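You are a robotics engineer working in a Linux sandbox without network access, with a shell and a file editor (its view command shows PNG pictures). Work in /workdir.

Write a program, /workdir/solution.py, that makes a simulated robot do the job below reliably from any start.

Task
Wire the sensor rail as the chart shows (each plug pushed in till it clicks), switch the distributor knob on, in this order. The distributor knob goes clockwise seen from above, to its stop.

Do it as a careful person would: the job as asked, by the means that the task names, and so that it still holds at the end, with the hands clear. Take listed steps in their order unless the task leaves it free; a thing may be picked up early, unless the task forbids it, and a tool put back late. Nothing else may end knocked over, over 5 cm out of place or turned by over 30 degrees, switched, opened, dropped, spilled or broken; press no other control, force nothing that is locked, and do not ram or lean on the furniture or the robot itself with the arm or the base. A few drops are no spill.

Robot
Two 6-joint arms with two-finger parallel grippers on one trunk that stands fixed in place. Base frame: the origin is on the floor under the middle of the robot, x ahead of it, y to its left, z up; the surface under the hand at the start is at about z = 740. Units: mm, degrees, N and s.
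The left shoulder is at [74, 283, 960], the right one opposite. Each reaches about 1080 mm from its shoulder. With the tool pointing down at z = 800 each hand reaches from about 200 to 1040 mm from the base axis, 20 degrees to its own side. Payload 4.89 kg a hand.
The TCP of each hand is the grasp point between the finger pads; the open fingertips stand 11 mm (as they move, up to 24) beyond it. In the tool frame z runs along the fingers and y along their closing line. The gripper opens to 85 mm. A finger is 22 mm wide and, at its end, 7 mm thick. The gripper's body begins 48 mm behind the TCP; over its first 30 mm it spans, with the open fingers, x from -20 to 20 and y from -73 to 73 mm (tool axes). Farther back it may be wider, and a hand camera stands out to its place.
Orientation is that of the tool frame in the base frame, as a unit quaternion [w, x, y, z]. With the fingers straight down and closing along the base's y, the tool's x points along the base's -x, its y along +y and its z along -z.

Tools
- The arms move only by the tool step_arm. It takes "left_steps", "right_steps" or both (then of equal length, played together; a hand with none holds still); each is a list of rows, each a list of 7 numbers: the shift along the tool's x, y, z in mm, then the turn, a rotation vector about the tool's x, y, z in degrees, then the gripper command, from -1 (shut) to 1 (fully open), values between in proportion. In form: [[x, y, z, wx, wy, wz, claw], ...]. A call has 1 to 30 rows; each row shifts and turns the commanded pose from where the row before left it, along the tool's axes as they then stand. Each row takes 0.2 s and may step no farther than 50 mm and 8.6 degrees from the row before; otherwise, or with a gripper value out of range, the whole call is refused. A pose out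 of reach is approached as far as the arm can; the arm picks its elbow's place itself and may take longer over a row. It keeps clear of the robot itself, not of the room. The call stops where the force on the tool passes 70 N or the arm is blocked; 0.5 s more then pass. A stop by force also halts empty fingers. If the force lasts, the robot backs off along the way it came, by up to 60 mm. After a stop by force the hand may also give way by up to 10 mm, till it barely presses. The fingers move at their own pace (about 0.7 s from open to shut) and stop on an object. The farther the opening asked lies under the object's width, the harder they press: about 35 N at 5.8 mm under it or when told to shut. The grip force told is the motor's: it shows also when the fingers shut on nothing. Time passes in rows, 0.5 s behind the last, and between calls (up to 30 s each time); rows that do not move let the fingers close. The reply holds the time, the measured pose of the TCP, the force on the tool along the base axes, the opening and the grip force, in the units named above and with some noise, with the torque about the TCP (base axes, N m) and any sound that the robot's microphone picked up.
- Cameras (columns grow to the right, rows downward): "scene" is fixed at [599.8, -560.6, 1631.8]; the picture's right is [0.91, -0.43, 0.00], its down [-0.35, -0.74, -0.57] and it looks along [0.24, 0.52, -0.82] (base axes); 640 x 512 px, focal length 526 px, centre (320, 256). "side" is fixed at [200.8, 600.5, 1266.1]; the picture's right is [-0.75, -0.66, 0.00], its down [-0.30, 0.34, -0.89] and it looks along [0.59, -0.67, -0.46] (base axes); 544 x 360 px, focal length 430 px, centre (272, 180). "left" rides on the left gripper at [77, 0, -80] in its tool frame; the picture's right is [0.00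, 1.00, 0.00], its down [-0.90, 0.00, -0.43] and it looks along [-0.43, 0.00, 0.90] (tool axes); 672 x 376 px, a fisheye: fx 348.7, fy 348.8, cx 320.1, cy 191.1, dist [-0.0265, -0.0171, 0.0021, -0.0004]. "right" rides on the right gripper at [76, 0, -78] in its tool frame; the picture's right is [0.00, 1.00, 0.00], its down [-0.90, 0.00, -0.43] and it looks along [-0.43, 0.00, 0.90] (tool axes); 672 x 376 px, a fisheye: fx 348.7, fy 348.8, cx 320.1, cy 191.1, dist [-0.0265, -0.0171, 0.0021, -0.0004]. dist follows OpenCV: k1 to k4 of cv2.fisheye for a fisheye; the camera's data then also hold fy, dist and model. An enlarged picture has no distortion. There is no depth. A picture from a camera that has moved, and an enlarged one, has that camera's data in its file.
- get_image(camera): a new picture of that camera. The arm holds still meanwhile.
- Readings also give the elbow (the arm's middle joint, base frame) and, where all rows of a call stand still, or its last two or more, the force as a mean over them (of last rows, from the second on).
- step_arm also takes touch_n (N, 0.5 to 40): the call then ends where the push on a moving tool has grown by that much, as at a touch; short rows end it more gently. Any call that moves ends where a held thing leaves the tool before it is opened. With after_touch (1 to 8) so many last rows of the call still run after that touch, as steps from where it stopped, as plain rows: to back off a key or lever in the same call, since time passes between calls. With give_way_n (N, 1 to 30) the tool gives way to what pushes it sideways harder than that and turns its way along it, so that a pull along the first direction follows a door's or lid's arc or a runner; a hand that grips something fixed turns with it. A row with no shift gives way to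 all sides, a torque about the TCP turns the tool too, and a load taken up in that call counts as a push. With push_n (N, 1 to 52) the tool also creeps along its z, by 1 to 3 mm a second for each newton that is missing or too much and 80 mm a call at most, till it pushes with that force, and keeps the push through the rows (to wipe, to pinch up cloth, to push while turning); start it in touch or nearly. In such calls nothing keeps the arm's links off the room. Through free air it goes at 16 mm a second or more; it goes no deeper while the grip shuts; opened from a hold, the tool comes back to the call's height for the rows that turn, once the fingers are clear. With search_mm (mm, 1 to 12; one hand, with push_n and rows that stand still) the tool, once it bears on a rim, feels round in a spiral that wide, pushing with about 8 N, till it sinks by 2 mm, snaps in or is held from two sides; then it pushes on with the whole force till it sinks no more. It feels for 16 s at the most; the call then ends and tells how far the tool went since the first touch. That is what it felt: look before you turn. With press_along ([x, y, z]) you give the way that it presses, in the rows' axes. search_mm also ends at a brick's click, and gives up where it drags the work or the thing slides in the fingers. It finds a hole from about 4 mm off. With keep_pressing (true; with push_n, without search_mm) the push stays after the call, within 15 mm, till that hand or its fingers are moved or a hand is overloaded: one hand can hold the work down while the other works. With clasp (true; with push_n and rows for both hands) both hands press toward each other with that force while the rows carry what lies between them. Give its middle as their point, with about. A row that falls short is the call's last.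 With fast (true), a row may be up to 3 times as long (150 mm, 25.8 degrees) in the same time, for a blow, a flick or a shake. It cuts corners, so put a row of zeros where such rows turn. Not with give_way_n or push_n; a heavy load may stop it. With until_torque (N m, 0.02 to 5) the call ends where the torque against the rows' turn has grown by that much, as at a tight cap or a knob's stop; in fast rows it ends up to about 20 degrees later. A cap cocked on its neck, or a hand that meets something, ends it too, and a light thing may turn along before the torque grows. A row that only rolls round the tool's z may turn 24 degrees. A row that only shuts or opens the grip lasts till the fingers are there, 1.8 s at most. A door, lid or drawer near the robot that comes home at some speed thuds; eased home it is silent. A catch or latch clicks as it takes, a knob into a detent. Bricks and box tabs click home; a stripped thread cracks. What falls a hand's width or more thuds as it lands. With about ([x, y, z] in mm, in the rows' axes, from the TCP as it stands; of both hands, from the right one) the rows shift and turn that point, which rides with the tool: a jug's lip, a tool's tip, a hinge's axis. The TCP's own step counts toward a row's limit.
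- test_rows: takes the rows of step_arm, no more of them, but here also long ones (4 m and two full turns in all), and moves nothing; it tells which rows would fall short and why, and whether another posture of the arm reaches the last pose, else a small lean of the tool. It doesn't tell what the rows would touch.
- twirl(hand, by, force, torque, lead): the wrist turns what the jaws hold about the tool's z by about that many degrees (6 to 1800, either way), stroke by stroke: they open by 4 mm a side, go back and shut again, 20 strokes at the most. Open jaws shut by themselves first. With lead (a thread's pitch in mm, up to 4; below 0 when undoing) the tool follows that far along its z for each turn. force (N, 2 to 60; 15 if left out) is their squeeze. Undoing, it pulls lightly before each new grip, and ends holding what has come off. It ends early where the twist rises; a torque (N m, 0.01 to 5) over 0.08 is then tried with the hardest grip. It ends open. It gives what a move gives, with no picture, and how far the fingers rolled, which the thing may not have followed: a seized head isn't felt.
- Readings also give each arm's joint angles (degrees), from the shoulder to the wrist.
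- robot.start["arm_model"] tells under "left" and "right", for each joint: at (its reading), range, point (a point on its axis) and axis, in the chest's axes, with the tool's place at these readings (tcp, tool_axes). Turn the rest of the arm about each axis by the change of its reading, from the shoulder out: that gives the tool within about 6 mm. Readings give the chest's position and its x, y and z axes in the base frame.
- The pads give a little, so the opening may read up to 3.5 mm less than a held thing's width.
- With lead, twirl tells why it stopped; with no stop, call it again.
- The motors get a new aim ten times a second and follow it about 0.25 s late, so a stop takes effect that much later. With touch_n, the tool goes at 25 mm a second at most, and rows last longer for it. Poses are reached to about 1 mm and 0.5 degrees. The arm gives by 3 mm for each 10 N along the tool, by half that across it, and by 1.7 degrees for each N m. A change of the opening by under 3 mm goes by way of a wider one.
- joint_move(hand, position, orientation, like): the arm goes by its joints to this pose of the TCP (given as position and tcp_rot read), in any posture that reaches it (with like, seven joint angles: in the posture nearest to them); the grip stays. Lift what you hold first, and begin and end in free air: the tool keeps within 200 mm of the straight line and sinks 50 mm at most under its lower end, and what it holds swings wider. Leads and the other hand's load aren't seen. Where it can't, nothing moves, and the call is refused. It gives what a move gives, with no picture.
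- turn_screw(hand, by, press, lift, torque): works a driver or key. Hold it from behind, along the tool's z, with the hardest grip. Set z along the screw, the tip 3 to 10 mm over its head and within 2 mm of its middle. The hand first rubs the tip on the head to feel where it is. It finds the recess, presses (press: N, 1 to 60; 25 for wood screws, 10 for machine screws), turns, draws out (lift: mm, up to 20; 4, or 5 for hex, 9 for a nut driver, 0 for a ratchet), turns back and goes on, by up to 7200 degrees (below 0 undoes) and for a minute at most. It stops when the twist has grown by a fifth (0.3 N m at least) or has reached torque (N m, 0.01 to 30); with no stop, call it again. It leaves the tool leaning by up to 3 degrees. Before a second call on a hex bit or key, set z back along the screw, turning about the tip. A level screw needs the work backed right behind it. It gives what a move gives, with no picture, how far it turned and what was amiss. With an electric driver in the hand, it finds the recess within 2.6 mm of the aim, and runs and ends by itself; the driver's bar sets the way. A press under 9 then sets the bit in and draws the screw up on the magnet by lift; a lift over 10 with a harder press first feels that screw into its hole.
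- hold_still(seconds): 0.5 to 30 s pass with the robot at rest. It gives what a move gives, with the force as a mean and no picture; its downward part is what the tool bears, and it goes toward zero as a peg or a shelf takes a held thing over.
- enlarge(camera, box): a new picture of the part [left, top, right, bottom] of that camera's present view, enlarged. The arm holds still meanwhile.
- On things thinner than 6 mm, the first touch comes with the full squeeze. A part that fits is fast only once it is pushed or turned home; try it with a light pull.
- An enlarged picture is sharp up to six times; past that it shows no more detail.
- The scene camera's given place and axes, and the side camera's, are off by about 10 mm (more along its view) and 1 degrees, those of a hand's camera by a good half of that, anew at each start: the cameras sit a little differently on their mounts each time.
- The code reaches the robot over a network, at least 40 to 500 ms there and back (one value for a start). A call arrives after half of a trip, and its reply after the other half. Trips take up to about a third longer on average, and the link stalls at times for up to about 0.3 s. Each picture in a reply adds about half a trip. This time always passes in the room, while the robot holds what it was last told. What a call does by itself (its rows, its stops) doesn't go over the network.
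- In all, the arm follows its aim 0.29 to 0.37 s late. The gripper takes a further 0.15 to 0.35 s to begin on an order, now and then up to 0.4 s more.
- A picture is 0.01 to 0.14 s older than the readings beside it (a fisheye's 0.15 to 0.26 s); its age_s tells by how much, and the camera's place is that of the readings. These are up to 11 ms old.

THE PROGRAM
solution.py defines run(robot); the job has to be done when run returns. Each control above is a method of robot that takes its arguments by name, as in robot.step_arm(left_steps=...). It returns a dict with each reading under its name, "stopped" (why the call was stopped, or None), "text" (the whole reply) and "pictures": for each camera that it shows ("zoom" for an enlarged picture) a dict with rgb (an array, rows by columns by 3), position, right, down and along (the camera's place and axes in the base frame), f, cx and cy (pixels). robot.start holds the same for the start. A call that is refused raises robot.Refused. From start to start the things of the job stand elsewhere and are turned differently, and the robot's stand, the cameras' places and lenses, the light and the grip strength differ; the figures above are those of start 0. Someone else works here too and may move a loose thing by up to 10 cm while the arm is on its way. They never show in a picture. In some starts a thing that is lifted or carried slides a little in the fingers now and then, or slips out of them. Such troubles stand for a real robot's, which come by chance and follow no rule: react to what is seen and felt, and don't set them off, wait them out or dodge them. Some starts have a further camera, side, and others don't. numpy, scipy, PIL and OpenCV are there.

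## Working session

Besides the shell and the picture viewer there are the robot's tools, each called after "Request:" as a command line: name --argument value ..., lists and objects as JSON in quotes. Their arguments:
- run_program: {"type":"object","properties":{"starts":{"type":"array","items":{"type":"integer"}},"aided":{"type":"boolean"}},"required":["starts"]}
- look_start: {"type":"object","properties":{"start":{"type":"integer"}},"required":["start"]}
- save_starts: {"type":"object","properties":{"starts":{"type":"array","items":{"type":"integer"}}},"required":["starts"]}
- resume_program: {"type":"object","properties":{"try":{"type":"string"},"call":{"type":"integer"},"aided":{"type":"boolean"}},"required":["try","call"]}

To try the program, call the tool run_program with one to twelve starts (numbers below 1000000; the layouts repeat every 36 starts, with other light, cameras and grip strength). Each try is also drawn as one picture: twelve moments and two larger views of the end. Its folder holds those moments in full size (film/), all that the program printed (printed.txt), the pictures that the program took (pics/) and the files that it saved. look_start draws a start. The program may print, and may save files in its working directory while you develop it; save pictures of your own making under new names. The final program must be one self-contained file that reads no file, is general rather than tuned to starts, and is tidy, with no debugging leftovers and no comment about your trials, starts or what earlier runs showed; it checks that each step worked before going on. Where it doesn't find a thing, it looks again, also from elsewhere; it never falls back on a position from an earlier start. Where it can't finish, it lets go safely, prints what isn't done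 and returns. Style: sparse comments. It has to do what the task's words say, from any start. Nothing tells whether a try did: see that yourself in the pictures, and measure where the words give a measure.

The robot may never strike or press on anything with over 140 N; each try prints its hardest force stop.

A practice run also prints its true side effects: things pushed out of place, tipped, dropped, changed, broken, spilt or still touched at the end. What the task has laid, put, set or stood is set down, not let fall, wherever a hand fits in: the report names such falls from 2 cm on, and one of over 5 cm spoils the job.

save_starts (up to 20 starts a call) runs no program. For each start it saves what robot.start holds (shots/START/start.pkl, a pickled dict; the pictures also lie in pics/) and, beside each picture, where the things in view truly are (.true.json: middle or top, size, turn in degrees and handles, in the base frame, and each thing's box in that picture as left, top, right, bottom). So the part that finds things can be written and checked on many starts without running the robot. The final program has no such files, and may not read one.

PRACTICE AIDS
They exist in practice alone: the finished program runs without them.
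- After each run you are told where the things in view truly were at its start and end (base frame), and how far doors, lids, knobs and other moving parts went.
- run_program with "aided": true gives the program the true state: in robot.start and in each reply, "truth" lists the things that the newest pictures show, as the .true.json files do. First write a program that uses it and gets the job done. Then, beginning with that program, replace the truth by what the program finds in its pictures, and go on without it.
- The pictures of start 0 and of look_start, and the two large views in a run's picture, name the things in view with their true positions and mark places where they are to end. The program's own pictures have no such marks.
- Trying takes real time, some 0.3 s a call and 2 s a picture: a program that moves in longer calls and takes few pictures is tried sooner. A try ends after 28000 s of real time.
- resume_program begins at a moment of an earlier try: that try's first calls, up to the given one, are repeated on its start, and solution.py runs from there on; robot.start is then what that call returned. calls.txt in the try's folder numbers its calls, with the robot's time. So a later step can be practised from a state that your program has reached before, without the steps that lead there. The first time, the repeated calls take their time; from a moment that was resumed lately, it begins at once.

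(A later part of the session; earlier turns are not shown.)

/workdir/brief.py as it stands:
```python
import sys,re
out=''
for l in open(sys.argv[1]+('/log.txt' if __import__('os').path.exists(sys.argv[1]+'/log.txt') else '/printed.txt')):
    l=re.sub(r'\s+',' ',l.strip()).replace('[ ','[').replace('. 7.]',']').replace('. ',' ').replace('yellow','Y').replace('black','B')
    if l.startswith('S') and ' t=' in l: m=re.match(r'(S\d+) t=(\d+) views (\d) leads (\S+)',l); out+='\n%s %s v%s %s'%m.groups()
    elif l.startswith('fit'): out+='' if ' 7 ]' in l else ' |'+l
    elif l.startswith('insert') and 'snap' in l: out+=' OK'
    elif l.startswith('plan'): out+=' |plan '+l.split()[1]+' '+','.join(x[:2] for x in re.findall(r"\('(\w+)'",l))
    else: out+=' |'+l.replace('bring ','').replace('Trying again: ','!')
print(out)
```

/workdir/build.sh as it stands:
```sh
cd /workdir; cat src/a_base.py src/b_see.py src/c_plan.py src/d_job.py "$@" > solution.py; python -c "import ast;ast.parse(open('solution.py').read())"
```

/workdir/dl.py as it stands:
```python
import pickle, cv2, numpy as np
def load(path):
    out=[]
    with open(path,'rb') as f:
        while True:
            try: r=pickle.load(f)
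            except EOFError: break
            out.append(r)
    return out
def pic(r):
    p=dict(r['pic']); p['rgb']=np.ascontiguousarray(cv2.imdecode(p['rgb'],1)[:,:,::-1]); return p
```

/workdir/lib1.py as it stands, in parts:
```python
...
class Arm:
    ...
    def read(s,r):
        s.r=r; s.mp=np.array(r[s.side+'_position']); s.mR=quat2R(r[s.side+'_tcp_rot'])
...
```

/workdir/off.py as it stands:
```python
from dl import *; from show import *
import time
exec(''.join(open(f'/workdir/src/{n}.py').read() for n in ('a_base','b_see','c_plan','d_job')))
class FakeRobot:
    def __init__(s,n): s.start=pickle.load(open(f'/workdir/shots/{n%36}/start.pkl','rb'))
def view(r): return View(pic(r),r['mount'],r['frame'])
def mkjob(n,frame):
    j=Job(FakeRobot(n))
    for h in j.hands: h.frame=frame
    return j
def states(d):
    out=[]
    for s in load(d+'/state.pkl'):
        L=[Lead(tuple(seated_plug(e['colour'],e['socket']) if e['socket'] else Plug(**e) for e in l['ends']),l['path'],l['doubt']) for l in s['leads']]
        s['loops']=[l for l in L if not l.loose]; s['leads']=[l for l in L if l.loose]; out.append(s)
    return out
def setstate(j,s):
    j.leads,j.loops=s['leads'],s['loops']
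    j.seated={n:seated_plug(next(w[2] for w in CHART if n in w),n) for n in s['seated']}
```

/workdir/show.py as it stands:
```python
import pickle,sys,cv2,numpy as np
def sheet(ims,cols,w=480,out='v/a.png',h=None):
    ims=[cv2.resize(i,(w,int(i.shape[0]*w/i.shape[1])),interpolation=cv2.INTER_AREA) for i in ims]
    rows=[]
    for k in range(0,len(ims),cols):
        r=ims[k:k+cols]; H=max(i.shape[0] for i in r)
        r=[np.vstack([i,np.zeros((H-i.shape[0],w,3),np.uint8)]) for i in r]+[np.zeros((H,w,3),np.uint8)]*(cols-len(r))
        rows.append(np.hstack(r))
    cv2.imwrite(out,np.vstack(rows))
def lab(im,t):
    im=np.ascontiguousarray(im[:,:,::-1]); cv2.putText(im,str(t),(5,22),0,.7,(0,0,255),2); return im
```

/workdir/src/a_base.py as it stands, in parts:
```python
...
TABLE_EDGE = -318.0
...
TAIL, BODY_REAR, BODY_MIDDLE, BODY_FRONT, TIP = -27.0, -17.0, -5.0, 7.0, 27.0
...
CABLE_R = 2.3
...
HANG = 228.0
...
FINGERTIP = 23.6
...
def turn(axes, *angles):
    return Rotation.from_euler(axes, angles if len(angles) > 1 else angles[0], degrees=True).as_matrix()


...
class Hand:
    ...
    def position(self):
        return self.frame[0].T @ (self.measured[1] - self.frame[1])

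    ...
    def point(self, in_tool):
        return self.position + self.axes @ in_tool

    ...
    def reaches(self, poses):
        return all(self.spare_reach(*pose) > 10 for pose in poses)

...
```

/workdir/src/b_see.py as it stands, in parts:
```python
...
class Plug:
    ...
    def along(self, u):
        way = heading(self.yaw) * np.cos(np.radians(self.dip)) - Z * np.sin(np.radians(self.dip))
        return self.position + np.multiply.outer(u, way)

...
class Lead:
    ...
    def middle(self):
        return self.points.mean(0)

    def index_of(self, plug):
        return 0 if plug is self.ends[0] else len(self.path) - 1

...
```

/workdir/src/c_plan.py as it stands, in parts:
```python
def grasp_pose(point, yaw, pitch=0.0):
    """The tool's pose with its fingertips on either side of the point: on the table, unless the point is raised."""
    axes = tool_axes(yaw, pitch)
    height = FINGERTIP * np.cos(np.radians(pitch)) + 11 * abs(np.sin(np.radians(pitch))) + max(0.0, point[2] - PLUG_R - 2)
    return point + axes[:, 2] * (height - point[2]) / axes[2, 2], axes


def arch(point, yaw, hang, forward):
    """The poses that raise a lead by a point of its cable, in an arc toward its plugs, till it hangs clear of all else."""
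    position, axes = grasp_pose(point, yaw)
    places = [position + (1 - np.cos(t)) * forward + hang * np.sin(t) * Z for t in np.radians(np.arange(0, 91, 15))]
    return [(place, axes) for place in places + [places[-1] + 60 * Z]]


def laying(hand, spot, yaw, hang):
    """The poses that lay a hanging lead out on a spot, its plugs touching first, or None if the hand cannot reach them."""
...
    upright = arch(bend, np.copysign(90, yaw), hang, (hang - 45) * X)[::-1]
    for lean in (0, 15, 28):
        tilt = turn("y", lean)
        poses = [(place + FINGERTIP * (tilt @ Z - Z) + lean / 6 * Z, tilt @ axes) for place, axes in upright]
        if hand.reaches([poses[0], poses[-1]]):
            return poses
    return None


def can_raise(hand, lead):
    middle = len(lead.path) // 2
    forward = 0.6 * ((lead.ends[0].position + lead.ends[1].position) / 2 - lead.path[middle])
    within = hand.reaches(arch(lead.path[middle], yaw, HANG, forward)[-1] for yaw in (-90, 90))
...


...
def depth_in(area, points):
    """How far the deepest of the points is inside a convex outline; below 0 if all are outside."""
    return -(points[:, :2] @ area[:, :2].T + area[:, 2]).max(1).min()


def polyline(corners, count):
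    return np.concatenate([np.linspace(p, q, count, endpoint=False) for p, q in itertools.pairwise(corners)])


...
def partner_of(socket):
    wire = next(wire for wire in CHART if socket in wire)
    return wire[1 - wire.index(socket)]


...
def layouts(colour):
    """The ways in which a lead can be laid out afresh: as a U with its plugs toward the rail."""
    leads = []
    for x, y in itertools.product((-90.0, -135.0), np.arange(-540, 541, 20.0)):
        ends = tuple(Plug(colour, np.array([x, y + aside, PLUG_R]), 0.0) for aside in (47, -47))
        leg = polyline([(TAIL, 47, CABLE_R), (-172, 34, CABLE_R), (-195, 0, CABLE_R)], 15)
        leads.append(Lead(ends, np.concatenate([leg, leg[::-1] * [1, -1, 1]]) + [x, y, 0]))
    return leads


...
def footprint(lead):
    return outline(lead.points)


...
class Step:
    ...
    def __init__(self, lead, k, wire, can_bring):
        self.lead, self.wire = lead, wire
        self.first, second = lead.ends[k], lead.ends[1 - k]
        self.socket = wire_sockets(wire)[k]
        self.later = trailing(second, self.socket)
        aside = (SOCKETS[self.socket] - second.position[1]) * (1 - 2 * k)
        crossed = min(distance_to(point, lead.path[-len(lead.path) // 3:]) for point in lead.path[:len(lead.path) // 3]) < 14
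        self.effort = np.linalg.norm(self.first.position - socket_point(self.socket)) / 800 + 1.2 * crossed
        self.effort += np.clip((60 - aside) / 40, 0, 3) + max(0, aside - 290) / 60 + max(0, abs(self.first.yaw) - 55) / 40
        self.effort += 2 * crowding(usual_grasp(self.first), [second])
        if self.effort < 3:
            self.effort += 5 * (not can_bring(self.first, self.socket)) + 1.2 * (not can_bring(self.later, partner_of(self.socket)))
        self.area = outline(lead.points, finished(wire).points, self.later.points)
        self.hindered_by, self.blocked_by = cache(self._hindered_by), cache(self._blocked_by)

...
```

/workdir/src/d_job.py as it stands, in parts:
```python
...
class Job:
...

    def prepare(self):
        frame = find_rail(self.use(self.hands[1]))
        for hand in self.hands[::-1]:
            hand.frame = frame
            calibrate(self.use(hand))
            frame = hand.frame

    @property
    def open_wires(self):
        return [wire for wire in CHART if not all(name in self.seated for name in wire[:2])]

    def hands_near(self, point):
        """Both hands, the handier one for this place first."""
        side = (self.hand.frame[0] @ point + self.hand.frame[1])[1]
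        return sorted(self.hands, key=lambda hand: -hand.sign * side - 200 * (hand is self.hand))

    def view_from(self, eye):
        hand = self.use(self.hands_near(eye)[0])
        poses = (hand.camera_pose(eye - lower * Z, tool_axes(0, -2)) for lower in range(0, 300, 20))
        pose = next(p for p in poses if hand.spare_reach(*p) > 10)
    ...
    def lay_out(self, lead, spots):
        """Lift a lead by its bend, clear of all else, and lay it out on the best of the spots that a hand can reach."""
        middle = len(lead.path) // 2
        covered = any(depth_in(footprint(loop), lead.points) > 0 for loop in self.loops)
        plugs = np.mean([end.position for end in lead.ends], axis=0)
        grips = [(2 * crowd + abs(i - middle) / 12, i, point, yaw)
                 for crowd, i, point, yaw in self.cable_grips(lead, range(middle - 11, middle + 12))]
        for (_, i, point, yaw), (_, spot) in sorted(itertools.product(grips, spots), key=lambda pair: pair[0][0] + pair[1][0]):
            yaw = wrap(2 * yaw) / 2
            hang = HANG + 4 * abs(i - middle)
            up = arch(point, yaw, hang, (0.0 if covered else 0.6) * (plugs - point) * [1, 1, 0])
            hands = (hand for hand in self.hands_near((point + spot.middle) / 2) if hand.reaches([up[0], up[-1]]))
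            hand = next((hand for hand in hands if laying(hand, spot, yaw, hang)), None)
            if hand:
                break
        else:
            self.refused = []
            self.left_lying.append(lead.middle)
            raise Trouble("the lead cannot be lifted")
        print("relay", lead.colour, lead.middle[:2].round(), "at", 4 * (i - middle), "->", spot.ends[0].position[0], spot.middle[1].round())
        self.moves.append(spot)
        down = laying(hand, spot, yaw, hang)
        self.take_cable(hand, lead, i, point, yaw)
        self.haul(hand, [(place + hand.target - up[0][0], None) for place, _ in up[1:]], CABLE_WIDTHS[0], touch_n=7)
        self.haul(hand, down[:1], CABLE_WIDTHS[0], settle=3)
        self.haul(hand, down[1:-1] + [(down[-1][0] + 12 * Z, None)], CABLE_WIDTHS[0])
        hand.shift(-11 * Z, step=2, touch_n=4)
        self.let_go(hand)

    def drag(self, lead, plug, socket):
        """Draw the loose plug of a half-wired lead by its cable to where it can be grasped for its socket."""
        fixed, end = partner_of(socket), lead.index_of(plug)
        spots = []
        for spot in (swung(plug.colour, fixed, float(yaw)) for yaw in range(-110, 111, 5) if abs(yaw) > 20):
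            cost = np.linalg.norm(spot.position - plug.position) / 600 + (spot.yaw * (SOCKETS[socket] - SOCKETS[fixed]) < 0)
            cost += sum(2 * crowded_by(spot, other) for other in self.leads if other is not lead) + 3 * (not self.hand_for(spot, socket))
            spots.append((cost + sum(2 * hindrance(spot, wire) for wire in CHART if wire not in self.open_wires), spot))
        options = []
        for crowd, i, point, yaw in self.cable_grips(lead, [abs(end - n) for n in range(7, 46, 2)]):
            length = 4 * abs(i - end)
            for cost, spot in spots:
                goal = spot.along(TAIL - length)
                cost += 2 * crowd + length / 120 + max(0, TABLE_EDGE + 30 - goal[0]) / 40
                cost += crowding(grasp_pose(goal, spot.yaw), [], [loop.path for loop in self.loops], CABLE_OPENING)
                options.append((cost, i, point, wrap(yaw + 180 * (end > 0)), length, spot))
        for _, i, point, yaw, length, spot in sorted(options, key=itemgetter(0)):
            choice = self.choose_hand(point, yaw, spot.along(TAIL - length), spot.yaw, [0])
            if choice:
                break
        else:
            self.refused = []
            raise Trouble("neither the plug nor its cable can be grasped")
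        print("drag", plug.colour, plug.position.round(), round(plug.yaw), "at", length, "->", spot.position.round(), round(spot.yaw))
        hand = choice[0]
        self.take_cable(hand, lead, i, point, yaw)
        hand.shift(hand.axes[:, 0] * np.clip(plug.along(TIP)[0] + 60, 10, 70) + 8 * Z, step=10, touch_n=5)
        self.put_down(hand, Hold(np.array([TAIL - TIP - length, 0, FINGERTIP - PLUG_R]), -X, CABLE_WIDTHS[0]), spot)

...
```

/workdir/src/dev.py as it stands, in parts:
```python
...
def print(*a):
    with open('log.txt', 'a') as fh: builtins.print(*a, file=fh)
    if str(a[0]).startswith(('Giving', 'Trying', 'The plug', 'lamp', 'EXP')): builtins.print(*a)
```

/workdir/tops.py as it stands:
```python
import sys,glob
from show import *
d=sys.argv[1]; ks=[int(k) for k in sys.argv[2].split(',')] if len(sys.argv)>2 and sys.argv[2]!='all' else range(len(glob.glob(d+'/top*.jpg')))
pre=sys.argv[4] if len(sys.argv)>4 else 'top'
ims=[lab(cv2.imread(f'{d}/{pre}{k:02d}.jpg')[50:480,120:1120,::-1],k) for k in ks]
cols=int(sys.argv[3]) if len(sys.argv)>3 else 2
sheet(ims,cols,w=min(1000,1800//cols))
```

Request:
run_program --starts '[7]' --aided true

```text
start 7: the program ran to its end; ended at 916 s after 353 calls; force stops 0; side effects: none; picture: runs/017_start7/film.png
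truly, at the start (base frame, mm): yellow lead middle [528.0, 64.0, 743.0]; yellow plug middle [649.0, 81.0, 747.0], turned 83.0 degrees; yellow plug middle [642.0, 19.0, 747.0], turned -95.0 degrees; yellow lead middle [603.0, -192.0, 743.0]; yellow plug middle [713.0, -160.0, 747.0], turned 97.0 degrees; yellow plug middle [725.0, -221.0, 747.0], turned -77.0 degrees; black lead middle [602.0, -104.0, 743.0]; black plug middle [712.0, -51.0, 747.0], turned -72.0 degrees; black plug middle [723.0, -112.0, 747.0], turned 93.0 degrees; black lead middle [563.0, -453.0, 743.0]; black plug middle [656.0, -374.0, 747.0], turned 95.0 degrees; black plug middle [683.0, -430.0, 747.0], turned -46.0 degrees; yellow lead middle [535.0, 216.0, 743.0]; yellow plug middle [655.0, 238.0, 747.0], turned 84.0 degrees; yellow plug middle [651.0, 177.0, 747.0], turned -92.0 degrees; yellow lead middle [543.0, -303.0, 743.0]
truly, at the end (base frame, mm): yellow lead middle [528.0, 64.0, 743.0]; yellow plug middle [649.0, 81.0, 747.0], turned 83.0 degrees; yellow plug middle [642.0, 19.0, 747.0], turned -95.0 degrees; yellow lead middle [603.0, -192.0, 743.0]; yellow plug middle [713.0, -160.0, 747.0], turned 97.0 degrees; yellow plug middle [725.0, -221.0, 747.0], turned -77.0 degrees; black lead middle [602.0, -104.0, 743.0]; black plug middle [712.0, -51.0, 747.0], turned -72.0 degrees; black plug middle [723.0, -112.0, 747.0], turned 93.0 degrees; black lead middle [563.0, -453.0, 743.0]; black plug middle [656.0, -374.0, 747.0], turned 95.0 degrees; black plug middle [683.0, -430.0, 747.0], turned -46.0 degrees; yellow lead middle [561.0, 340.0, 743.0]; yellow plug middle [681.0, 388.0, 747.0], turned -96.0 degrees; yellow plug middle [673.0, 294.0, 747.0], turned 97.0 degrees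; yellow lead middle [543.0, -303.0, 743.0]
EXP -45 0 0 [([-106, 70], 12), ([-104, -38], 0)] [-299.    1.]
EXP -45 0 0 [([-114, 82], 12), ([-104, -19], 12)] [-298.   -2.]
EXP -45 0 0 [([-104, 47], 0), ([-120, -102], -24)] [-299.   -2.]
EXP 10 0 0 [([-104, 41], 0), ([-110, -73], -12)] [-298.   -0.]
EXP 10 0 0 [([-106, 43], 0), ([-104, -42], 0)] [-299.   -0.]
EXP 10 0 0 [([-106, 43], 0), ([-102, -37], 12)] [-298.   -2.]
EXP 10 12 28 [([-100, 40], 0), ([-122, -79], -12)] [-299.   12.]
EXP 10 -28 0 [([-144, 103], 24), ([-90, -27], 12)] [-293.  -28.]
EXP 10 0 0 [([-108, 51], 0), ([-108, -43], 12)] [-300.   -2.]
EXP 10 44 0 [([-76, 11], -12), ([-177, -119], -36)] [-281.   41.]
EXP 35 0 0 [([-108, 59], 0), ([-110, -35], 12)] [-300.   -1.]
EXP 35 -12 28 [([-124, 92], 12), ([-106, -31], 12)] [-298.  -10.]
EXP 35 28 0 [([-94, 38], -12), ([-138, -85], -12)] [-295.   24.]
EXP 35 0 0 [([-108, 51], 0), ([-116, -43], 12)] [-300.    2.]
```

```bash
cd /workdir; python - <<'E'
from show import *
d='runs/017_start7'
ims=[lab(cv2.imread(f'{d}/s{n:02d}_{k}.jpg')[:,:,::-1],f'{n}.{k}') for n in (2,4,7,9) for k in range(3)]
sheet(ims,6,w=300)
E
```

```text
(no output)
```

View /workdir/v/a.png

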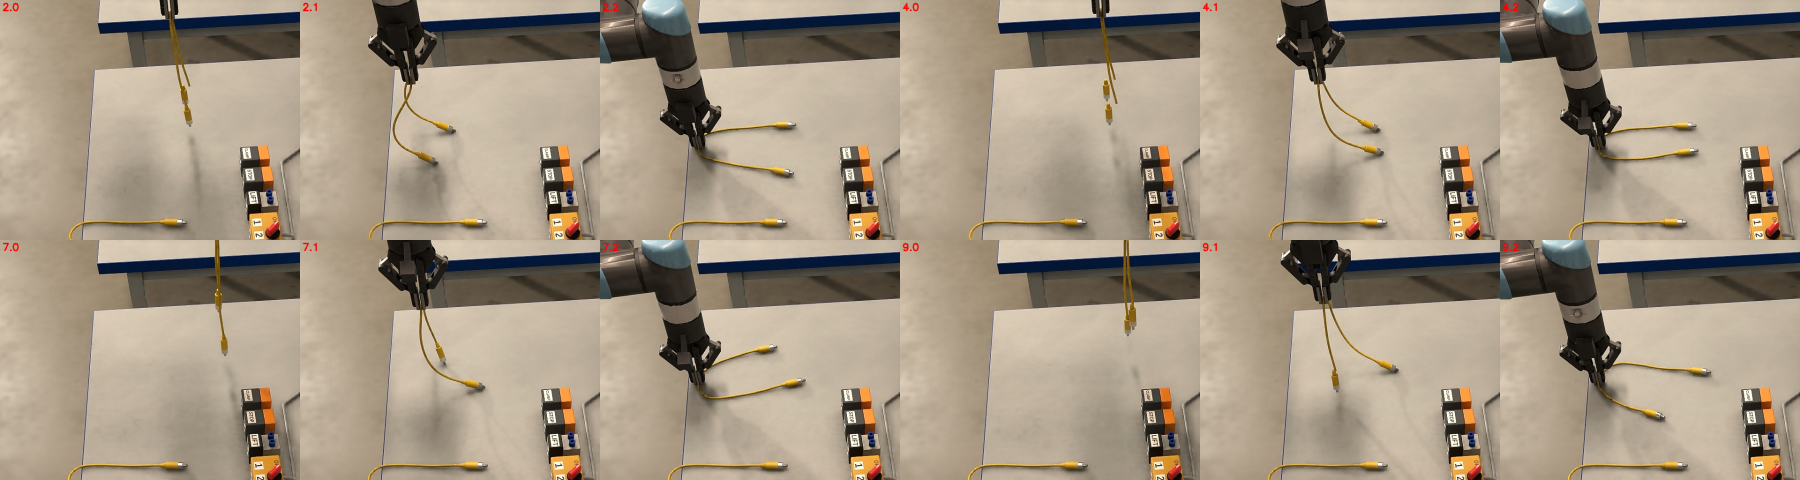

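```bash
cd /workdir; python - <<'E'
p='src/c_plan.py'; s=open(p).read()
s=s.replace('''    bend = np.array([max(spot.ends[0].position[0] - hang + 30, TABLE_EDGE - 15 + hang - HANG), spot.middle[1], CABLE_R])
    upright = arch(bend, np.copysign(90, yaw), hang, (hang - 45) * X)[::-1]
    for lean in (0, 15, 28):
        tilt = turn("y", lean)
        poses = [(place + FINGERTIP * (tilt @ Z - Z) + lean / 6 * Z, tilt @ axes) for place, axes in upright]
''','''    bend = np.array([max(spot.bend[0], TABLE_EDGE + 0.6 * (hang - HANG)), spot.bend[1], CABLE_R])
    upright = arch(bend, np.copysign(90, yaw), hang, (HANG + 10) * X)[::-1]
    for lean in (0, -15, 15, 28):
        tilt = turn("y", lean)
        poses = [(place + FINGERTIP * (tilt @ Z - Z) + abs(lean) / 6 * Z, tilt @ axes) for place, axes in upright]
''')
s=s.replace('''    middle = len(lead.path) // 2
    forward = 0.6 * ((lead.ends[0].position + lead.ends[1].position) / 2 - lead.path[middle])
    within = hand.reaches(arch(lead.path[middle], yaw, HANG, forward)[-1] for yaw in (-90, 90))
    return within and any(hand.reaches([grasp_pose(lead.path[middle + i], 90)]) for i in (0, -10, 10))
''','''    forward = 0.6 * ((lead.ends[0].position + lead.ends[1].position) / 2 - lead.bend)
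    within = hand.reaches(arch(lead.bend, yaw, HANG, forward)[-1] for yaw in (-90, 90))
    return within and any(hand.reaches([grasp_pose(lead.path[len(lead.path) // 2 + i], 90)]) for i in (0, -10, 10))
''')
s=s.replace("itertools.product((-90.0, -135.0), np.arange","itertools.product((TABLE_EDGE + 222, TABLE_EDGE + 192), np.arange")
s=s.replace("for aside in (47, -47))\n        leg = polyline([(TAIL, 47, CABLE_R), (-172, 34, CABLE_R), (-195, 0, CABLE_R)], 15)",
 "for aside in (46, -46))\n        leg = polyline([(TAIL, 46, CABLE_R), (-170, 34, CABLE_R), (-192, 0, CABLE_R)], 15)")
s=s.replace('''        if self.effort < 3:
            self.effort += 5 * (not can_bring(self.first, self.socket)) + 1.2 * (not can_bring(self.later, partner_of(self.socket)))
''','''        if self.effort < 3 or lead not in layouts(lead.colour):
            self.effort += 9 * (not can_bring(self.first, self.socket)) + 1.2 * (not can_bring(self.later, partner_of(self.socket)))
''')
open(p,'w').write(s)
p='src/b_see.py'; s=open(p).read()
s=s.replace('''    def index_of(self, plug):''','''    @property
    def bend(self):
        return self.path[len(self.path) // 2]

    def index_of(self, plug):''')
open(p,'w').write(s)
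p='src/d_job.py'; s=open(p).read()
s=s.replace('''            length = 4 * abs(i - end)
            for cost, spot in spots:
                goal = spot.along(TAIL - length)
                cost += 2 * crowd + length / 120''','''            length = 4 * abs(i - end)
            enclosed = any(depth_in(footprint(loop), point[None]) > 0 for loop in self.loops)
            for cost, spot in spots:
                goal = spot.along(TAIL - length)
                cost += 2 * crowd + 1.5 * enclosed + length / 120''')
s=s.replace("grips = [(2 * crowd + abs(i - middle) / 12, i","grips = [(2 * crowd + abs(i - middle) / 8, i")
s=s.replace('''"->", spot.ends[0].position[0], spot.middle[1].round())''','''"->", spot.bend[:2].round())''')
open(p,'w').write(s)
E
python - <<'E'
from off import *
for d in ('runs/011_start26','runs/015_start13','runs/015_start18','runs/014_start0'):
    fr=[r for r in load(d+'/log.pkl') if r['tag']=='view_from'][0]['frame']
    j=mkjob(int(d.split('start')[1]),fr); print(d,fr[1].round())
    for h in j.hands:
        for x in (-288,-318):
            ok=[(int(s.bend[1]),round(np.degrees(np.arcsin(-p[0][1][0,2])))) for s in layouts('black') if abs(s.bend[0]-x)<1 for p in [laying(h,s,90,HANG)] if p]
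            import itertools as it
            print('  ',h.side,x,[(k,v[0][0],v[-1][0]) for k,g in it.groupby(ok,key=lambda t:t[1]) for v in [list(g)]])
E
```

```text
runs/011_start26 [ 890. -150.  741.]
   left -288 []
   left -318 []
   right -288 []
   right -318 []
runs/015_start13 [ 890. -100.  739.]
   left -288 []
   left -318 []
   right -288 []
   right -318 []
runs/015_start18 [540.   0. 739.]
   left -288 []
   left -318 []
   right -288 []
   right -318 []
runs/014_start0 [840. -51. 739.]
   left -288 []
   left -318 []
   right -288 []
   right -318 []
```

```bash
cd /workdir; cat > t13.py <<'E'
from off import *
import itertools as it
for d in ('runs/011_start26','runs/015_start13','runs/015_start18','runs/014_start0'):
    fr=[r for r in load(d+'/log.pkl') if r['tag']=='view_from'][0]['frame']
    j=mkjob(int(d.split('start')[1]),fr); print(d,fr[1].round(),j.hand.tool_length)
    for h in j.hands:
        for x in (-288,-318):
            ok=[(int(s.middle[1].round(-1)),round(np.degrees(np.arcsin(-p[0][1][0,2])))) for s in layouts('black') if abs(s.bend[0]-x)<5 for p in [laying(h,s,90,HANG)] if p]
            print('  ',h.side,x,[(k,v[0][0],v[-1][0]) for k,g in it.groupby(ok,key=lambda t:t[1]) for v in [list(g)]])
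E
python t13.py
```

```text
runs/011_start26 [ 890. -150.  741.] 242.09001000000004
   left -288 [(-15, 120, 240), (0, 260, 540)]
   left -318 [(-15, 60, 180), (0, 200, 540)]
   right -288 [(0, -540, 40), (-15, 60, 200)]
   right -318 [(0, -540, 100), (-15, 120, 240)]
runs/015_start13 [ 890. -100.  739.] 242.1
   left -288 [(-15, 60, 180), (0, 200, 540)]
   left -318 [(-15, 20, 120), (0, 140, 540)]
   right -288 [(0, -540, 0), (-15, 20, 140)]
   right -318 [(0, -540, 60), (-15, 80, 180)]
runs/015_start18 [540.   0. 739.] 242.07940000000002
   left -288 [(0, -60, 220), (15, 240, 340), (28, 360, 540)]
   left -318 [(15, -60, 260), (28, 280, 540)]
   right -288 [(28, -540, -360), (15, -340, -220), (0, -200, 80)]
   right -318 [(28, -540, -280), (15, -260, 80)]
runs/014_start0 [840. -51. 739.] 242.1
   left -288 [(-15, -60, 40), (0, 60, 540)]
   left -318 [(-15, -100, 0), (0, 20, 540)]
   right -288 [(0, -540, 40), (-15, 60, 160)]
   right -318 [(0, -540, 100), (-15, 120, 200)]
```

```bash
cd /workdir; ./build.sh src/dev.py
```

```text
(no output)
```

Request:
run_program --starts '[18,4,30,19,24,16]' --aided true

```text
start 18: the program ran to its end; ended at 902 s after 378 calls; force stops 0; side effects: none; picture: runs/018_start18/film.png
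truly, at the start (base frame, mm): yellow lead middle [295.0, 235.0, 743.0]; yellow plug middle [406.0, 187.0, 747.0], turned 127.0 degrees; yellow plug middle [368.0, 138.0, 747.0], turned 45.0 degrees; yellow lead middle [304.0, -75.0, 747.0]; yellow plug middle [407.0, -8.0, 747.0], turned 110.0 degrees; yellow plug middle [426.0, -68.0, 747.0], turned -145.0 degrees; black lead middle [384.0, -34.0, 743.0]; black plug middle [483.0, 22.0, 747.0], turned -82.0 degrees; black plug middle [515.0, -37.0, 747.0], turned -77.0 degrees; black lead middle [329.0, -312.0, 743.0]; black plug middle [443.0, -267.0, 747.0], turned 76.0 degrees; black plug middle [450.0, -328.0, 747.0], turned -65.0 degrees; yellow lead middle [383.0, 256.0, 744.0]; yellow plug middle [488.0, 318.0, 747.0], turned 107.0 degrees; yellow plug middle [505.0, 259.0, 747.0], turned 106.0 degrees; yellow lead middle [304.0, -106.0, 743.0]
truly, at the end (base frame, mm): yellow lead middle [409.0, 169.0, 762.0]; yellow plug middle [523.0, 230.0, 785.0], turned -71.0 degrees; yellow plug middle [523.0, 106.0, 785.0], turned 80.0 degrees; yellow lead middle [423.0, -167.0, 770.0]; yellow plug middle [523.0, -45.0, 785.0], turned -47.0 degrees; yellow plug middle [523.0, -290.0, 785.0], turned 89.0 degrees; black lead middle [414.0, 77.0, 765.0]; black plug middle [523.0, 170.0, 785.0], turned -174.0 degrees; black plug middle [522.0, -16.0, 785.0], turned 89.0 degrees; black lead middle [415.0, -74.0, 763.0]; black plug middle [523.0, 15.0, 785.0], turned -37.0 degrees; black plug middle [523.0, -170.0, 785.0], turned 89.0 degrees; yellow lead middle [418.0, 182.0, 768.0]; yellow plug middle [523.0, 290.0, 785.0], turned -88.0 degrees; yellow plug middle [523.0, 75.0, 785.0], turned -82.0 degrees;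 yellow lead middle [409.0, -168.0, 763.0]
Trying again: the lead cannot be lifted.
Trying again: a cable lies in the fingers' way.
Trying again: a cable lies in the fingers' way.
Trying again: the lead cannot be lifted.
Trying again: the lead cannot be lifted.
lamp 0.42944786 1.4739884

start 4: the program ran to its end; ended at 1207 s after 435 calls; force stops 0; side effects: none; picture: runs/018_start4/film.png
truly, at the start (base frame, mm): yellow lead middle [546.0, 64.0, 744.0]; yellow plug middle [666.0, 45.0, 747.0], turned 69.0 degrees; yellow plug middle [641.0, -12.0, 747.0], turned 65.0 degrees; yellow lead middle [546.0, -156.0, 743.0]; yellow plug middle [668.0, -170.0, 747.0], turned 48.0 degrees; yellow plug middle [645.0, -228.0, 747.0], turned -93.0 degrees; black lead middle [639.0, -68.0, 743.0]; black plug middle [756.0, -35.0, 747.0], turned -82.0 degrees; black plug middle [757.0, -97.0, 747.0], turned 84.0 degrees; black lead middle [665.0, -507.0, 743.0]; black plug middle [767.0, -441.0, 747.0], turned 87.0 degrees; black plug middle [787.0, -500.0, 747.0], turned -54.0 degrees; yellow lead middle [511.0, 135.0, 744.0]; yellow plug middle [616.0, 198.0, 747.0], turned -71.0 degrees; yellow plug middle [631.0, 144.0, 747.0], turned -74.0 degrees; yellow lead middle [631.0, -316.0, 743.0]
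truly, at the end (base frame, mm): yellow lead middle [669.0, 34.0, 764.0]; yellow plug middle [773.0, 140.0, 785.0], turned 77.0 degrees; yellow plug middle [773.0, -75.0, 785.0], turned 87.0 degrees; yellow lead middle [675.0, -318.0, 764.0]; yellow plug middle [773.0, -195.0, 785.0], turned -90.0 degrees; yellow plug middle [773.0, -440.0, 785.0], turned -3.0 degrees; black lead middle [664.0, -227.0, 764.0]; black plug middle [773.0, -135.0, 785.0], turned -90.0 degrees; black plug middle [773.0, -320.0, 785.0], turned -100.0 degrees; black lead middle [664.0, -75.0, 766.0]; black plug middle [772.0, 19.0, 786.0], turned -94.0 degrees; black plug middle [773.0, -165.0, 785.0], turned 95.0 degrees; yellow lead middle [659.0, 15.0, 764.0]; yellow plug middle [773.0, 80.0, 784.0], turned -79.0 degrees; yellow plug middle [773.0, -45.0, 785.0], turned -82.0 degrees; yellow lead middle [659.0, -318.0, 763.0]
lamp 0.4224138 1.8613138

start 30: the program ran to its end; ended at 927 s after 361 calls; force stops 0; side effects: none; picture: runs/018_start30/film.png
truly, at the start (base frame, mm): yellow lead middle [615.0, 49.0, 743.0]; yellow plug middle [733.0, 79.0, 747.0], turned -90.0 degrees; yellow plug middle [733.0, 17.0, 747.0], turned -89.0 degrees; yellow lead middle [642.0, -92.0, 743.0]; yellow plug middle [764.0, -84.0, 747.0], turned 72.0 degrees; yellow plug middle [752.0, -145.0, 747.0], turned -96.0 degrees; black lead middle [749.0, 47.0, 744.0]; black plug middle [870.0, 79.0, 747.0], turned -111.0 degrees; black plug middle [842.0, 24.0, 747.0], turned -116.0 degrees; black lead middle [751.0, -370.0, 743.0]; black plug middle [863.0, -322.0, 747.0], turned 78.0 degrees; black plug middle [872.0, -383.0, 747.0], turned -63.0 degrees; yellow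 lead middle [718.0, 269.0, 743.0]; yellow plug middle [828.0, 322.0, 747.0], turned 80.0 degrees; yellow plug middle [840.0, 261.0, 747.0], turned -61.0 degrees; yellow lead middle [697.0, -191.0, 743.0]
truly, at the end (base frame, mm): yellow lead middle [764.0, 132.0, 770.0]; yellow plug middle [873.0, 180.0, 785.0], turned -90.0 degrees; yellow plug middle [873.0, 55.0, 785.0], turned 70.0 degrees; yellow lead middle [759.0, -225.0, 766.0]; yellow plug middle [873.0, -155.0, 785.0], turned -87.0 degrees; yellow plug middle [873.0, -280.0, 785.0], turned -79.0 degrees; black lead middle [774.0, 1.0, 765.0]; black plug middle [873.0, 120.0, 785.0], turned -57.0 degrees; black plug middle [873.0, -65.0, 785.0], turned -82.0 degrees; black lead middle [765.0, -130.0, 764.0]; black plug middle [873.0, -35.0, 785.0], turned -82.0 degrees; black plug middle [873.0, -220.0, 785.0], turned 89.0 degrees; yellow lead middle [769.0, 134.0, 766.0]; yellow plug middle [873.0, 240.0, 785.0], turned -89.0 degrees; yellow plug middle [873.0, 25.0, 785.0], turned 70.0 degrees; yellow lead middle [774.0, -212.0, 768.0]
lamp 0.424 1.8613138

start 19: the program ran to its end; ended at 1267 s after 496 calls; force stops 0; side effects: none; picture: runs/018_start19/film.png
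truly, at the start (base frame, mm): yellow lead middle [747.0, 110.0, 743.0]; yellow plug middle [865.0, 140.0, 747.0], turned -83.0 degrees; yellow plug middle [864.0, 78.0, 747.0], turned 82.0 degrees; yellow lead middle [647.0, -89.0, 745.0]; yellow plug middle [767.0, -113.0, 747.0], turned 79.0 degrees; yellow plug middle [739.0, -167.0, 747.0], turned 63.0 degrees; black lead middle [736.0, -54.0, 743.0]; black plug middle [855.0, -24.0, 747.0], turned 87.0 degrees; black plug middle [853.0, -87.0, 747.0], turned 88.0 degrees; black lead middle [652.0, -438.0, 743.0]; black plug middle [769.0, -402.0, 747.0], turned 71.0 degrees; black plug middle [772.0, -464.0, 747.0], turned -69.0 degrees; yellow lead middle [619.0, 144.0, 743.0]; yellow plug middle [704.0, 231.0, 747.0], turned -58.0 degrees; yellow plug middle [736.0, 178.0, 747.0], turned -58.0 degrees; yellow lead middle [726.0, -208.0, 743.0]
truly, at the end (base frame, mm): yellow lead middle [769.0, 83.0, 763.0]; yellow plug middle [873.0, 189.0, 785.0], turned 61.0 degrees; yellow plug middle [872.0, -25.0, 785.0], turned 67.0 degrees; yellow lead middle [775.0, -268.0, 764.0]; yellow plug middle [873.0, -145.0, 785.0], turned -88.0 degrees; yellow plug middle [873.0, -390.0, 785.0], turned 83.0 degrees; black lead middle [765.0, -24.0, 764.0]; black plug middle [873.0, 70.0, 785.0], turned -91.0 degrees; black plug middle [873.0, -115.0, 785.0], turned 89.0 degrees; black lead middle [765.0, -177.0, 763.0]; black plug middle [873.0, -85.0, 785.0], turned -89.0 degrees; black plug middle [873.0, -270.0, 785.0], turned 88.0 degrees; yellow lead middle [759.0, 66.0, 764.0]; yellow plug middle [873.0, 130.0, 785.0], turned -90.0 degrees; yellow plug middle [873.0, 5.0, 785.0], turned -79.0 degrees; yellow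 lead middle [760.0, -274.0, 763.0]
Trying again: the place is out of the camera's reach.
Trying again: the place is out of the camera's reach.
lamp 0.4827586 1.9465649

start 24: the program ran to its end; ended at 1080 s after 388 calls; force stops 0; side effects: none; picture: runs/018_start24/film.png
truly, at the start (base frame, mm): yellow lead middle [681.0, 204.0, 745.0]; yellow plug middle [803.0, 195.0, 747.0], turned -112.0 degrees; yellow plug middle [779.0, 137.0, 747.0], turned 67.0 degrees; yellow lead middle [594.0, 28.0, 743.0]; yellow plug middle [712.0, 60.0, 747.0], turned 89.0 degrees; yellow plug middle [712.0, -2.0, 747.0], turned -69.0 degrees; black lead middle [677.0, 75.0, 744.0]; black plug middle [798.0, 91.0, 747.0], turned -97.0 degrees; black plug middle [789.0, 29.0, 747.0], turned -96.0 degrees; black lead middle [619.0, -306.0, 743.0]; black plug middle [737.0, -274.0, 747.0], turned 69.0 degrees; black plug middle [737.0, -336.0, 747.0], turned -72.0 degrees; yellow lead middle [531.0, 223.0, 742.0]; yellow plug middle [646.0, 264.0, 747.0], turned 95.0 degrees; yellow plug middle [651.0, 202.0, 747.0], turned -85.0 degrees; yellow lead middle [577.0, -112.0, 743.0]
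truly, at the end (base frame, mm): yellow lead middle [710.0, 161.0, 765.0]; yellow plug middle [823.0, 230.0, 785.0], turned -89.0 degrees; yellow plug middle [823.0, 105.0, 785.0], turned 86.0 degrees; yellow lead middle [709.0, -170.0, 763.0]; yellow plug middle [823.0, -105.0, 785.0], turned -90.0 degrees; yellow plug middle [823.0, -230.0, 785.0], turned -75.0 degrees; black lead middle [715.0, 77.0, 763.0]; black plug middle [823.0, 170.0, 784.0], turned -25.0 degrees; black plug middle [823.0, -15.0, 785.0], turned 90.0 degrees; black lead middle [715.0, -78.0, 764.0]; black plug middle [823.0, 15.0, 785.0], turned -90.0 degrees; black plug middle [823.0, -170.0, 785.0], turned -67.0 degrees; yellow lead middle [719.0, 182.0, 763.0]; yellow plug middle [823.0, 290.0, 784.0], turned -34.0 degrees; yellow plug middle [823.0, 75.0, 785.0], turned 89.0 degrees; yellow lead middle [723.0, -168.0, 767.0]
lamp 0.4117647 2.2178218

start 16: the program ran to its end; ended at 387 s after 182 calls; force stops 0; side effects: none; picture: runs/018_start16/film.png
truly, at the start (base frame, mm): yellow lead middle [689.0, 139.0, 744.0]; yellow plug middle [808.0, 158.0, 747.0], turned -96.0 degrees; yellow plug middle [805.0, 96.0, 747.0], turned -97.0 degrees; yellow lead middle [661.0, -60.0, 743.0]; yellow plug middle [782.0, -76.0, 747.0], turned 47.0 degrees; yellow plug middle [759.0, -133.0, 747.0], turned -94.0 degrees; black lead middle [675.0, 62.0, 743.0]; black plug middle [798.0, 55.0, 747.0], turned 70.0 degrees; black plug middle [776.0, -4.0, 747.0], turned 71.0 degrees; black lead middle [629.0, -329.0, 744.0]; black plug middle [743.0, -312.0, 747.0], turned 77.0 degrees; black plug middle [750.0, -372.0, 747.0], turned 83.0 degrees; yellow lead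 middle [572.0, 168.0, 743.0]; yellow plug middle [660.0, 254.0, 747.0], turned -60.0 degrees; yellow plug middle [693.0, 193.0, 747.0], turned 144.0 degrees; yellow lead middle [612.0, -255.0, 744.0]
truly, at the end (base frame, mm): yellow lead middle [689.0, 139.0, 744.0]; yellow plug middle [808.0, 158.0, 747.0], turned -96.0 degrees; yellow plug middle [805.0, 96.0, 747.0], turned -97.0 degrees; yellow lead middle [708.0, -254.0, 752.0]; yellow plug middle [801.0, -124.0, 747.0], turned -54.0 degrees; yellow plug middle [822.0, -340.0, 783.0], turned -40.0 degrees; black lead middle [675.0, 62.0, 743.0]; black plug middle [798.0, 55.0, 747.0], turned 70.0 degrees; black plug middle [776.0, -4.0, 747.0], turned 71.0 degrees; black lead middle [596.0, -368.0, 743.0]; black plug middle [712.0, -327.0, 747.0], turned -84.0 degrees; black plug middle [715.0, -419.0, 747.0], turned 76.0 degrees; yellow lead middle [572.0, 168.0, 743.0]; yellow plug middle [660.0, 254.0, 747.0], turned -60.0 degrees; yellow plug middle [693.0, 193.0, 747.0], turned 144.0 degrees; yellow lead middle [709.0, -219.0, 765.0]
Trying again: neither the plug nor its cable can be grasped.
Trying again: neither the plug nor its cable can be grasped.
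Trying again: neither the plug nor its cable can be grasped.
Trying again: neither the plug nor its cable can be grasped.
Trying again: neither the plug nor its cable can be grasped.
Trying again: neither the plug nor its cable can be grasped.
Trying again: neither the plug nor its cable can be grasped.
Trying again: neither the plug nor its cable can be grasped.
Trying again: neither the plug nor its cable can be grasped.
Trying again: neither the plug nor its cable can be grasped.
Trying again: neither the plug nor its cable can be grasped.
Giving up: the wiring could not be finished. Not done: the lead from CLAMP to PORT 2, the lead from STOP to PORT 1, the lead from LIFT to PORT 5, the lead from EJECT to PORT 4, the lead from TOOL to PORT 6, switching the distributor on.
```

```bash
cd /workdir; python brief.py runs/018_start16 | head -9 | cut -c1-170; for s in 4 30 19 24; do python brief.py runs/018_start$s | grep -E "relay|!|drag|feel|fit|search" | cut -c1-150; echo; done; python tops.py runs/018_start16 0,1,2,3,4,5 2
```

```text
S0 62 v1 6/6 |plan 6.95 PA,TO,EJ,LI,ST,CL |relay B [-177 -280.] at 0 -> [-317 -322.]
S1 124 v1 6/6 |plan 6.61 PA,TO,EJ,LI,ST,CL |plug Y [-116 -145] 24 -> PORT 8 OK
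S2 174 v1 6/6 |plug Y [-61 -205] -24 -> PART OK
S3 218 v1 5/5 |plan 5.6 TO,EJ,LI,ST,CL |plug Y [-79 -84] -24 -> TOOL OK
S4 272 v1 5/5 |!neither the plug nor its cable can be grasped.
S5 283 v1 5/5 |!neither the plug nor its cable can be grasped.
S6 293 v1 5/5 |!neither the plug nor its cable can be grasped.
S7 302 v1 5/5 |!neither the plug nor its cable can be grasped.
S4 276 v1 4/4 |plan 5.64 EJ,CL,LI,ST |relay B [-116 82.] at 0 -> [-287 18.]
S7 433 v1 3/3 |plan 4.35 CL,LI,ST |relay Y [-212 201.] at 36 -> [-287 198.]
S8 491 v1 3/3 |plan 4.5 CL,LI,ST |relay Y [-190 162.] at 16 -> [-287 98.]
S11 649 v1 2/2 |plan 3.53 LI,ST |relay B [-87 -343.] at 0 -> [-287 -362.]
S12 702 v1 2/2 |plan 3.54 LI,ST |relay B [-179 -361.] at 0 -> [-317 -342.]
S13 754 v1 2/2 |plan 3.52 LI,ST |relay B [-211 -337.] at 0 -> [-317 -362.]
S14 809 v1 2/2 |plan 3.54 LI,ST |relay B [-211 -358.] at 0 -> [-317 -382.]
S15 861 v1 2/2 |plan 3.89 LI,ST |relay B [-211 -375.] at 0 -> [-317 38.]
S16 918 v1 2/2 |plan 3.88 LI,ST |relay B [-212 42.] at 0 -> [-287 98.]
S18 1018 v1 2/2 |plug B [-109 188] 36 -> LIFT |fit [-113.4 187.1 8.8] 33 1 0.4 |insert LIFT [1 0.5 -0.3] |search LIFT [9.4 0.1 0.5] heard: snap stoppe

S0 63 v1 6/6 |plan 7.42 PA,EJ,LI,ST,CL,TO |relay Y [-162 -161.] at 0 -> [-287 -442.]
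S3 238 v1 5/5 |plan 6.0 EJ,LI,ST,CL,TO |relay B [-104 -315.] at 0 -> [-287 -22.]
S6 393 v1 4/4 |plan 4.6 LI,ST,CL,TO |relay Y [-240 100.] at 0 -> [-317 218.]
S13 733 v1 1/1 |plan 1.61 TO |relay Y [-179 -444.] at 0 -> [-317 -302.]
S15 839 v1 1/1 |plug Y [-125 -331] -72 -> TOOL |fit [-124.4 -328.7 5 ] -70 -1 0.8 OK

S2 159 v1 5/5 |plan 6.26 TO,CL,EJ,LI,ST |relay B [-119 46.] at -20 -> [-287 -442.]
S5 377 v3 4/4 |plan 5.11 EJ,CL,LI,ST |relay B [-203 -338.] at 0 -> [-317 -2.]
S9 578 v1 3/3 |plug Y [-21 182] -12 -> PORT 2 |!the place is out of the camera's reach.
S10 589 v1 3/3 |drag Y [-20 182] -12 at 28 -> [-31 185] -25
S11 638 v1 3/3 |plug Y [-33 181] -24 -> PORT 2 |!the place is out of the camera's reach.
S12 648 v1 3/3 |drag Y [-33 181] -24 at 28 -> [-38 165] -30
S13 696 v1 3/3 |plug Y [-39 167] -24 -> PORT 2 |fit [-38.1 165.5 5.2] -30 0 0.81 OK
S14 740 v1 2/2 |plan 3.23 LI,ST |relay B [-184 -429.] at 0 -> [-287 -362.]
S15 792 v1 2/2 |plan 3.17 LI,ST |relay B [-182 -357.] at 0 -> [-317 -342.]
S16 843 v1 2/2 |plan 3.15 LI,ST |relay B [-213 -337.] at 0 -> [-317 -362.]
S17 894 v1 2/2 |plan 3.17 LI,ST |relay B [-212 -358.] at 0 -> [-317 -382.]
S18 945 v1 2/2 |plan 3.52 LI,ST |relay B [-212 -380.] at 0 -> [-317 38.]
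S19 999 v1 2/2 |plan 3.51 LI,ST |relay B [-213 43.] at 0 -> [-287 98.]

S2 185 v1 5/5 |plan 7.08 PA,EJ,LI,ST,CL |relay B [-129 70.] at -8 -> [-287 338.]
S3 251 v1 5/5 |plan 5.99 PA,EJ,LI,ST,CL |plug Y [-126 -2] 0 -> PART |fit [-128 -1] 1 0 0.82 OK
S5 363 v1 4/4 |plan 5.64 EJ,LI,ST,CL |relay B [-186 -306.] at 0 -> [-317 -2.]
S8 523 v1 3/3 |plan 4.16 LI,ST,CL |relay Y [-125 194.] at -4 -> [-287 478.]
S9 586 v1 3/3 |plan 2.99 LI,CL,ST |relay B [-179 339.] at 0 -> [-287 138.]
S12 740 v1 2/2 |plan 2.61 CL,ST |relay Y [-261 184.] at 0 -> [-287 238.]
S15 891 v1 1/1 |plan 1.4 ST |relay Y [-183 475.] at 0 -> [-317 338.]
```

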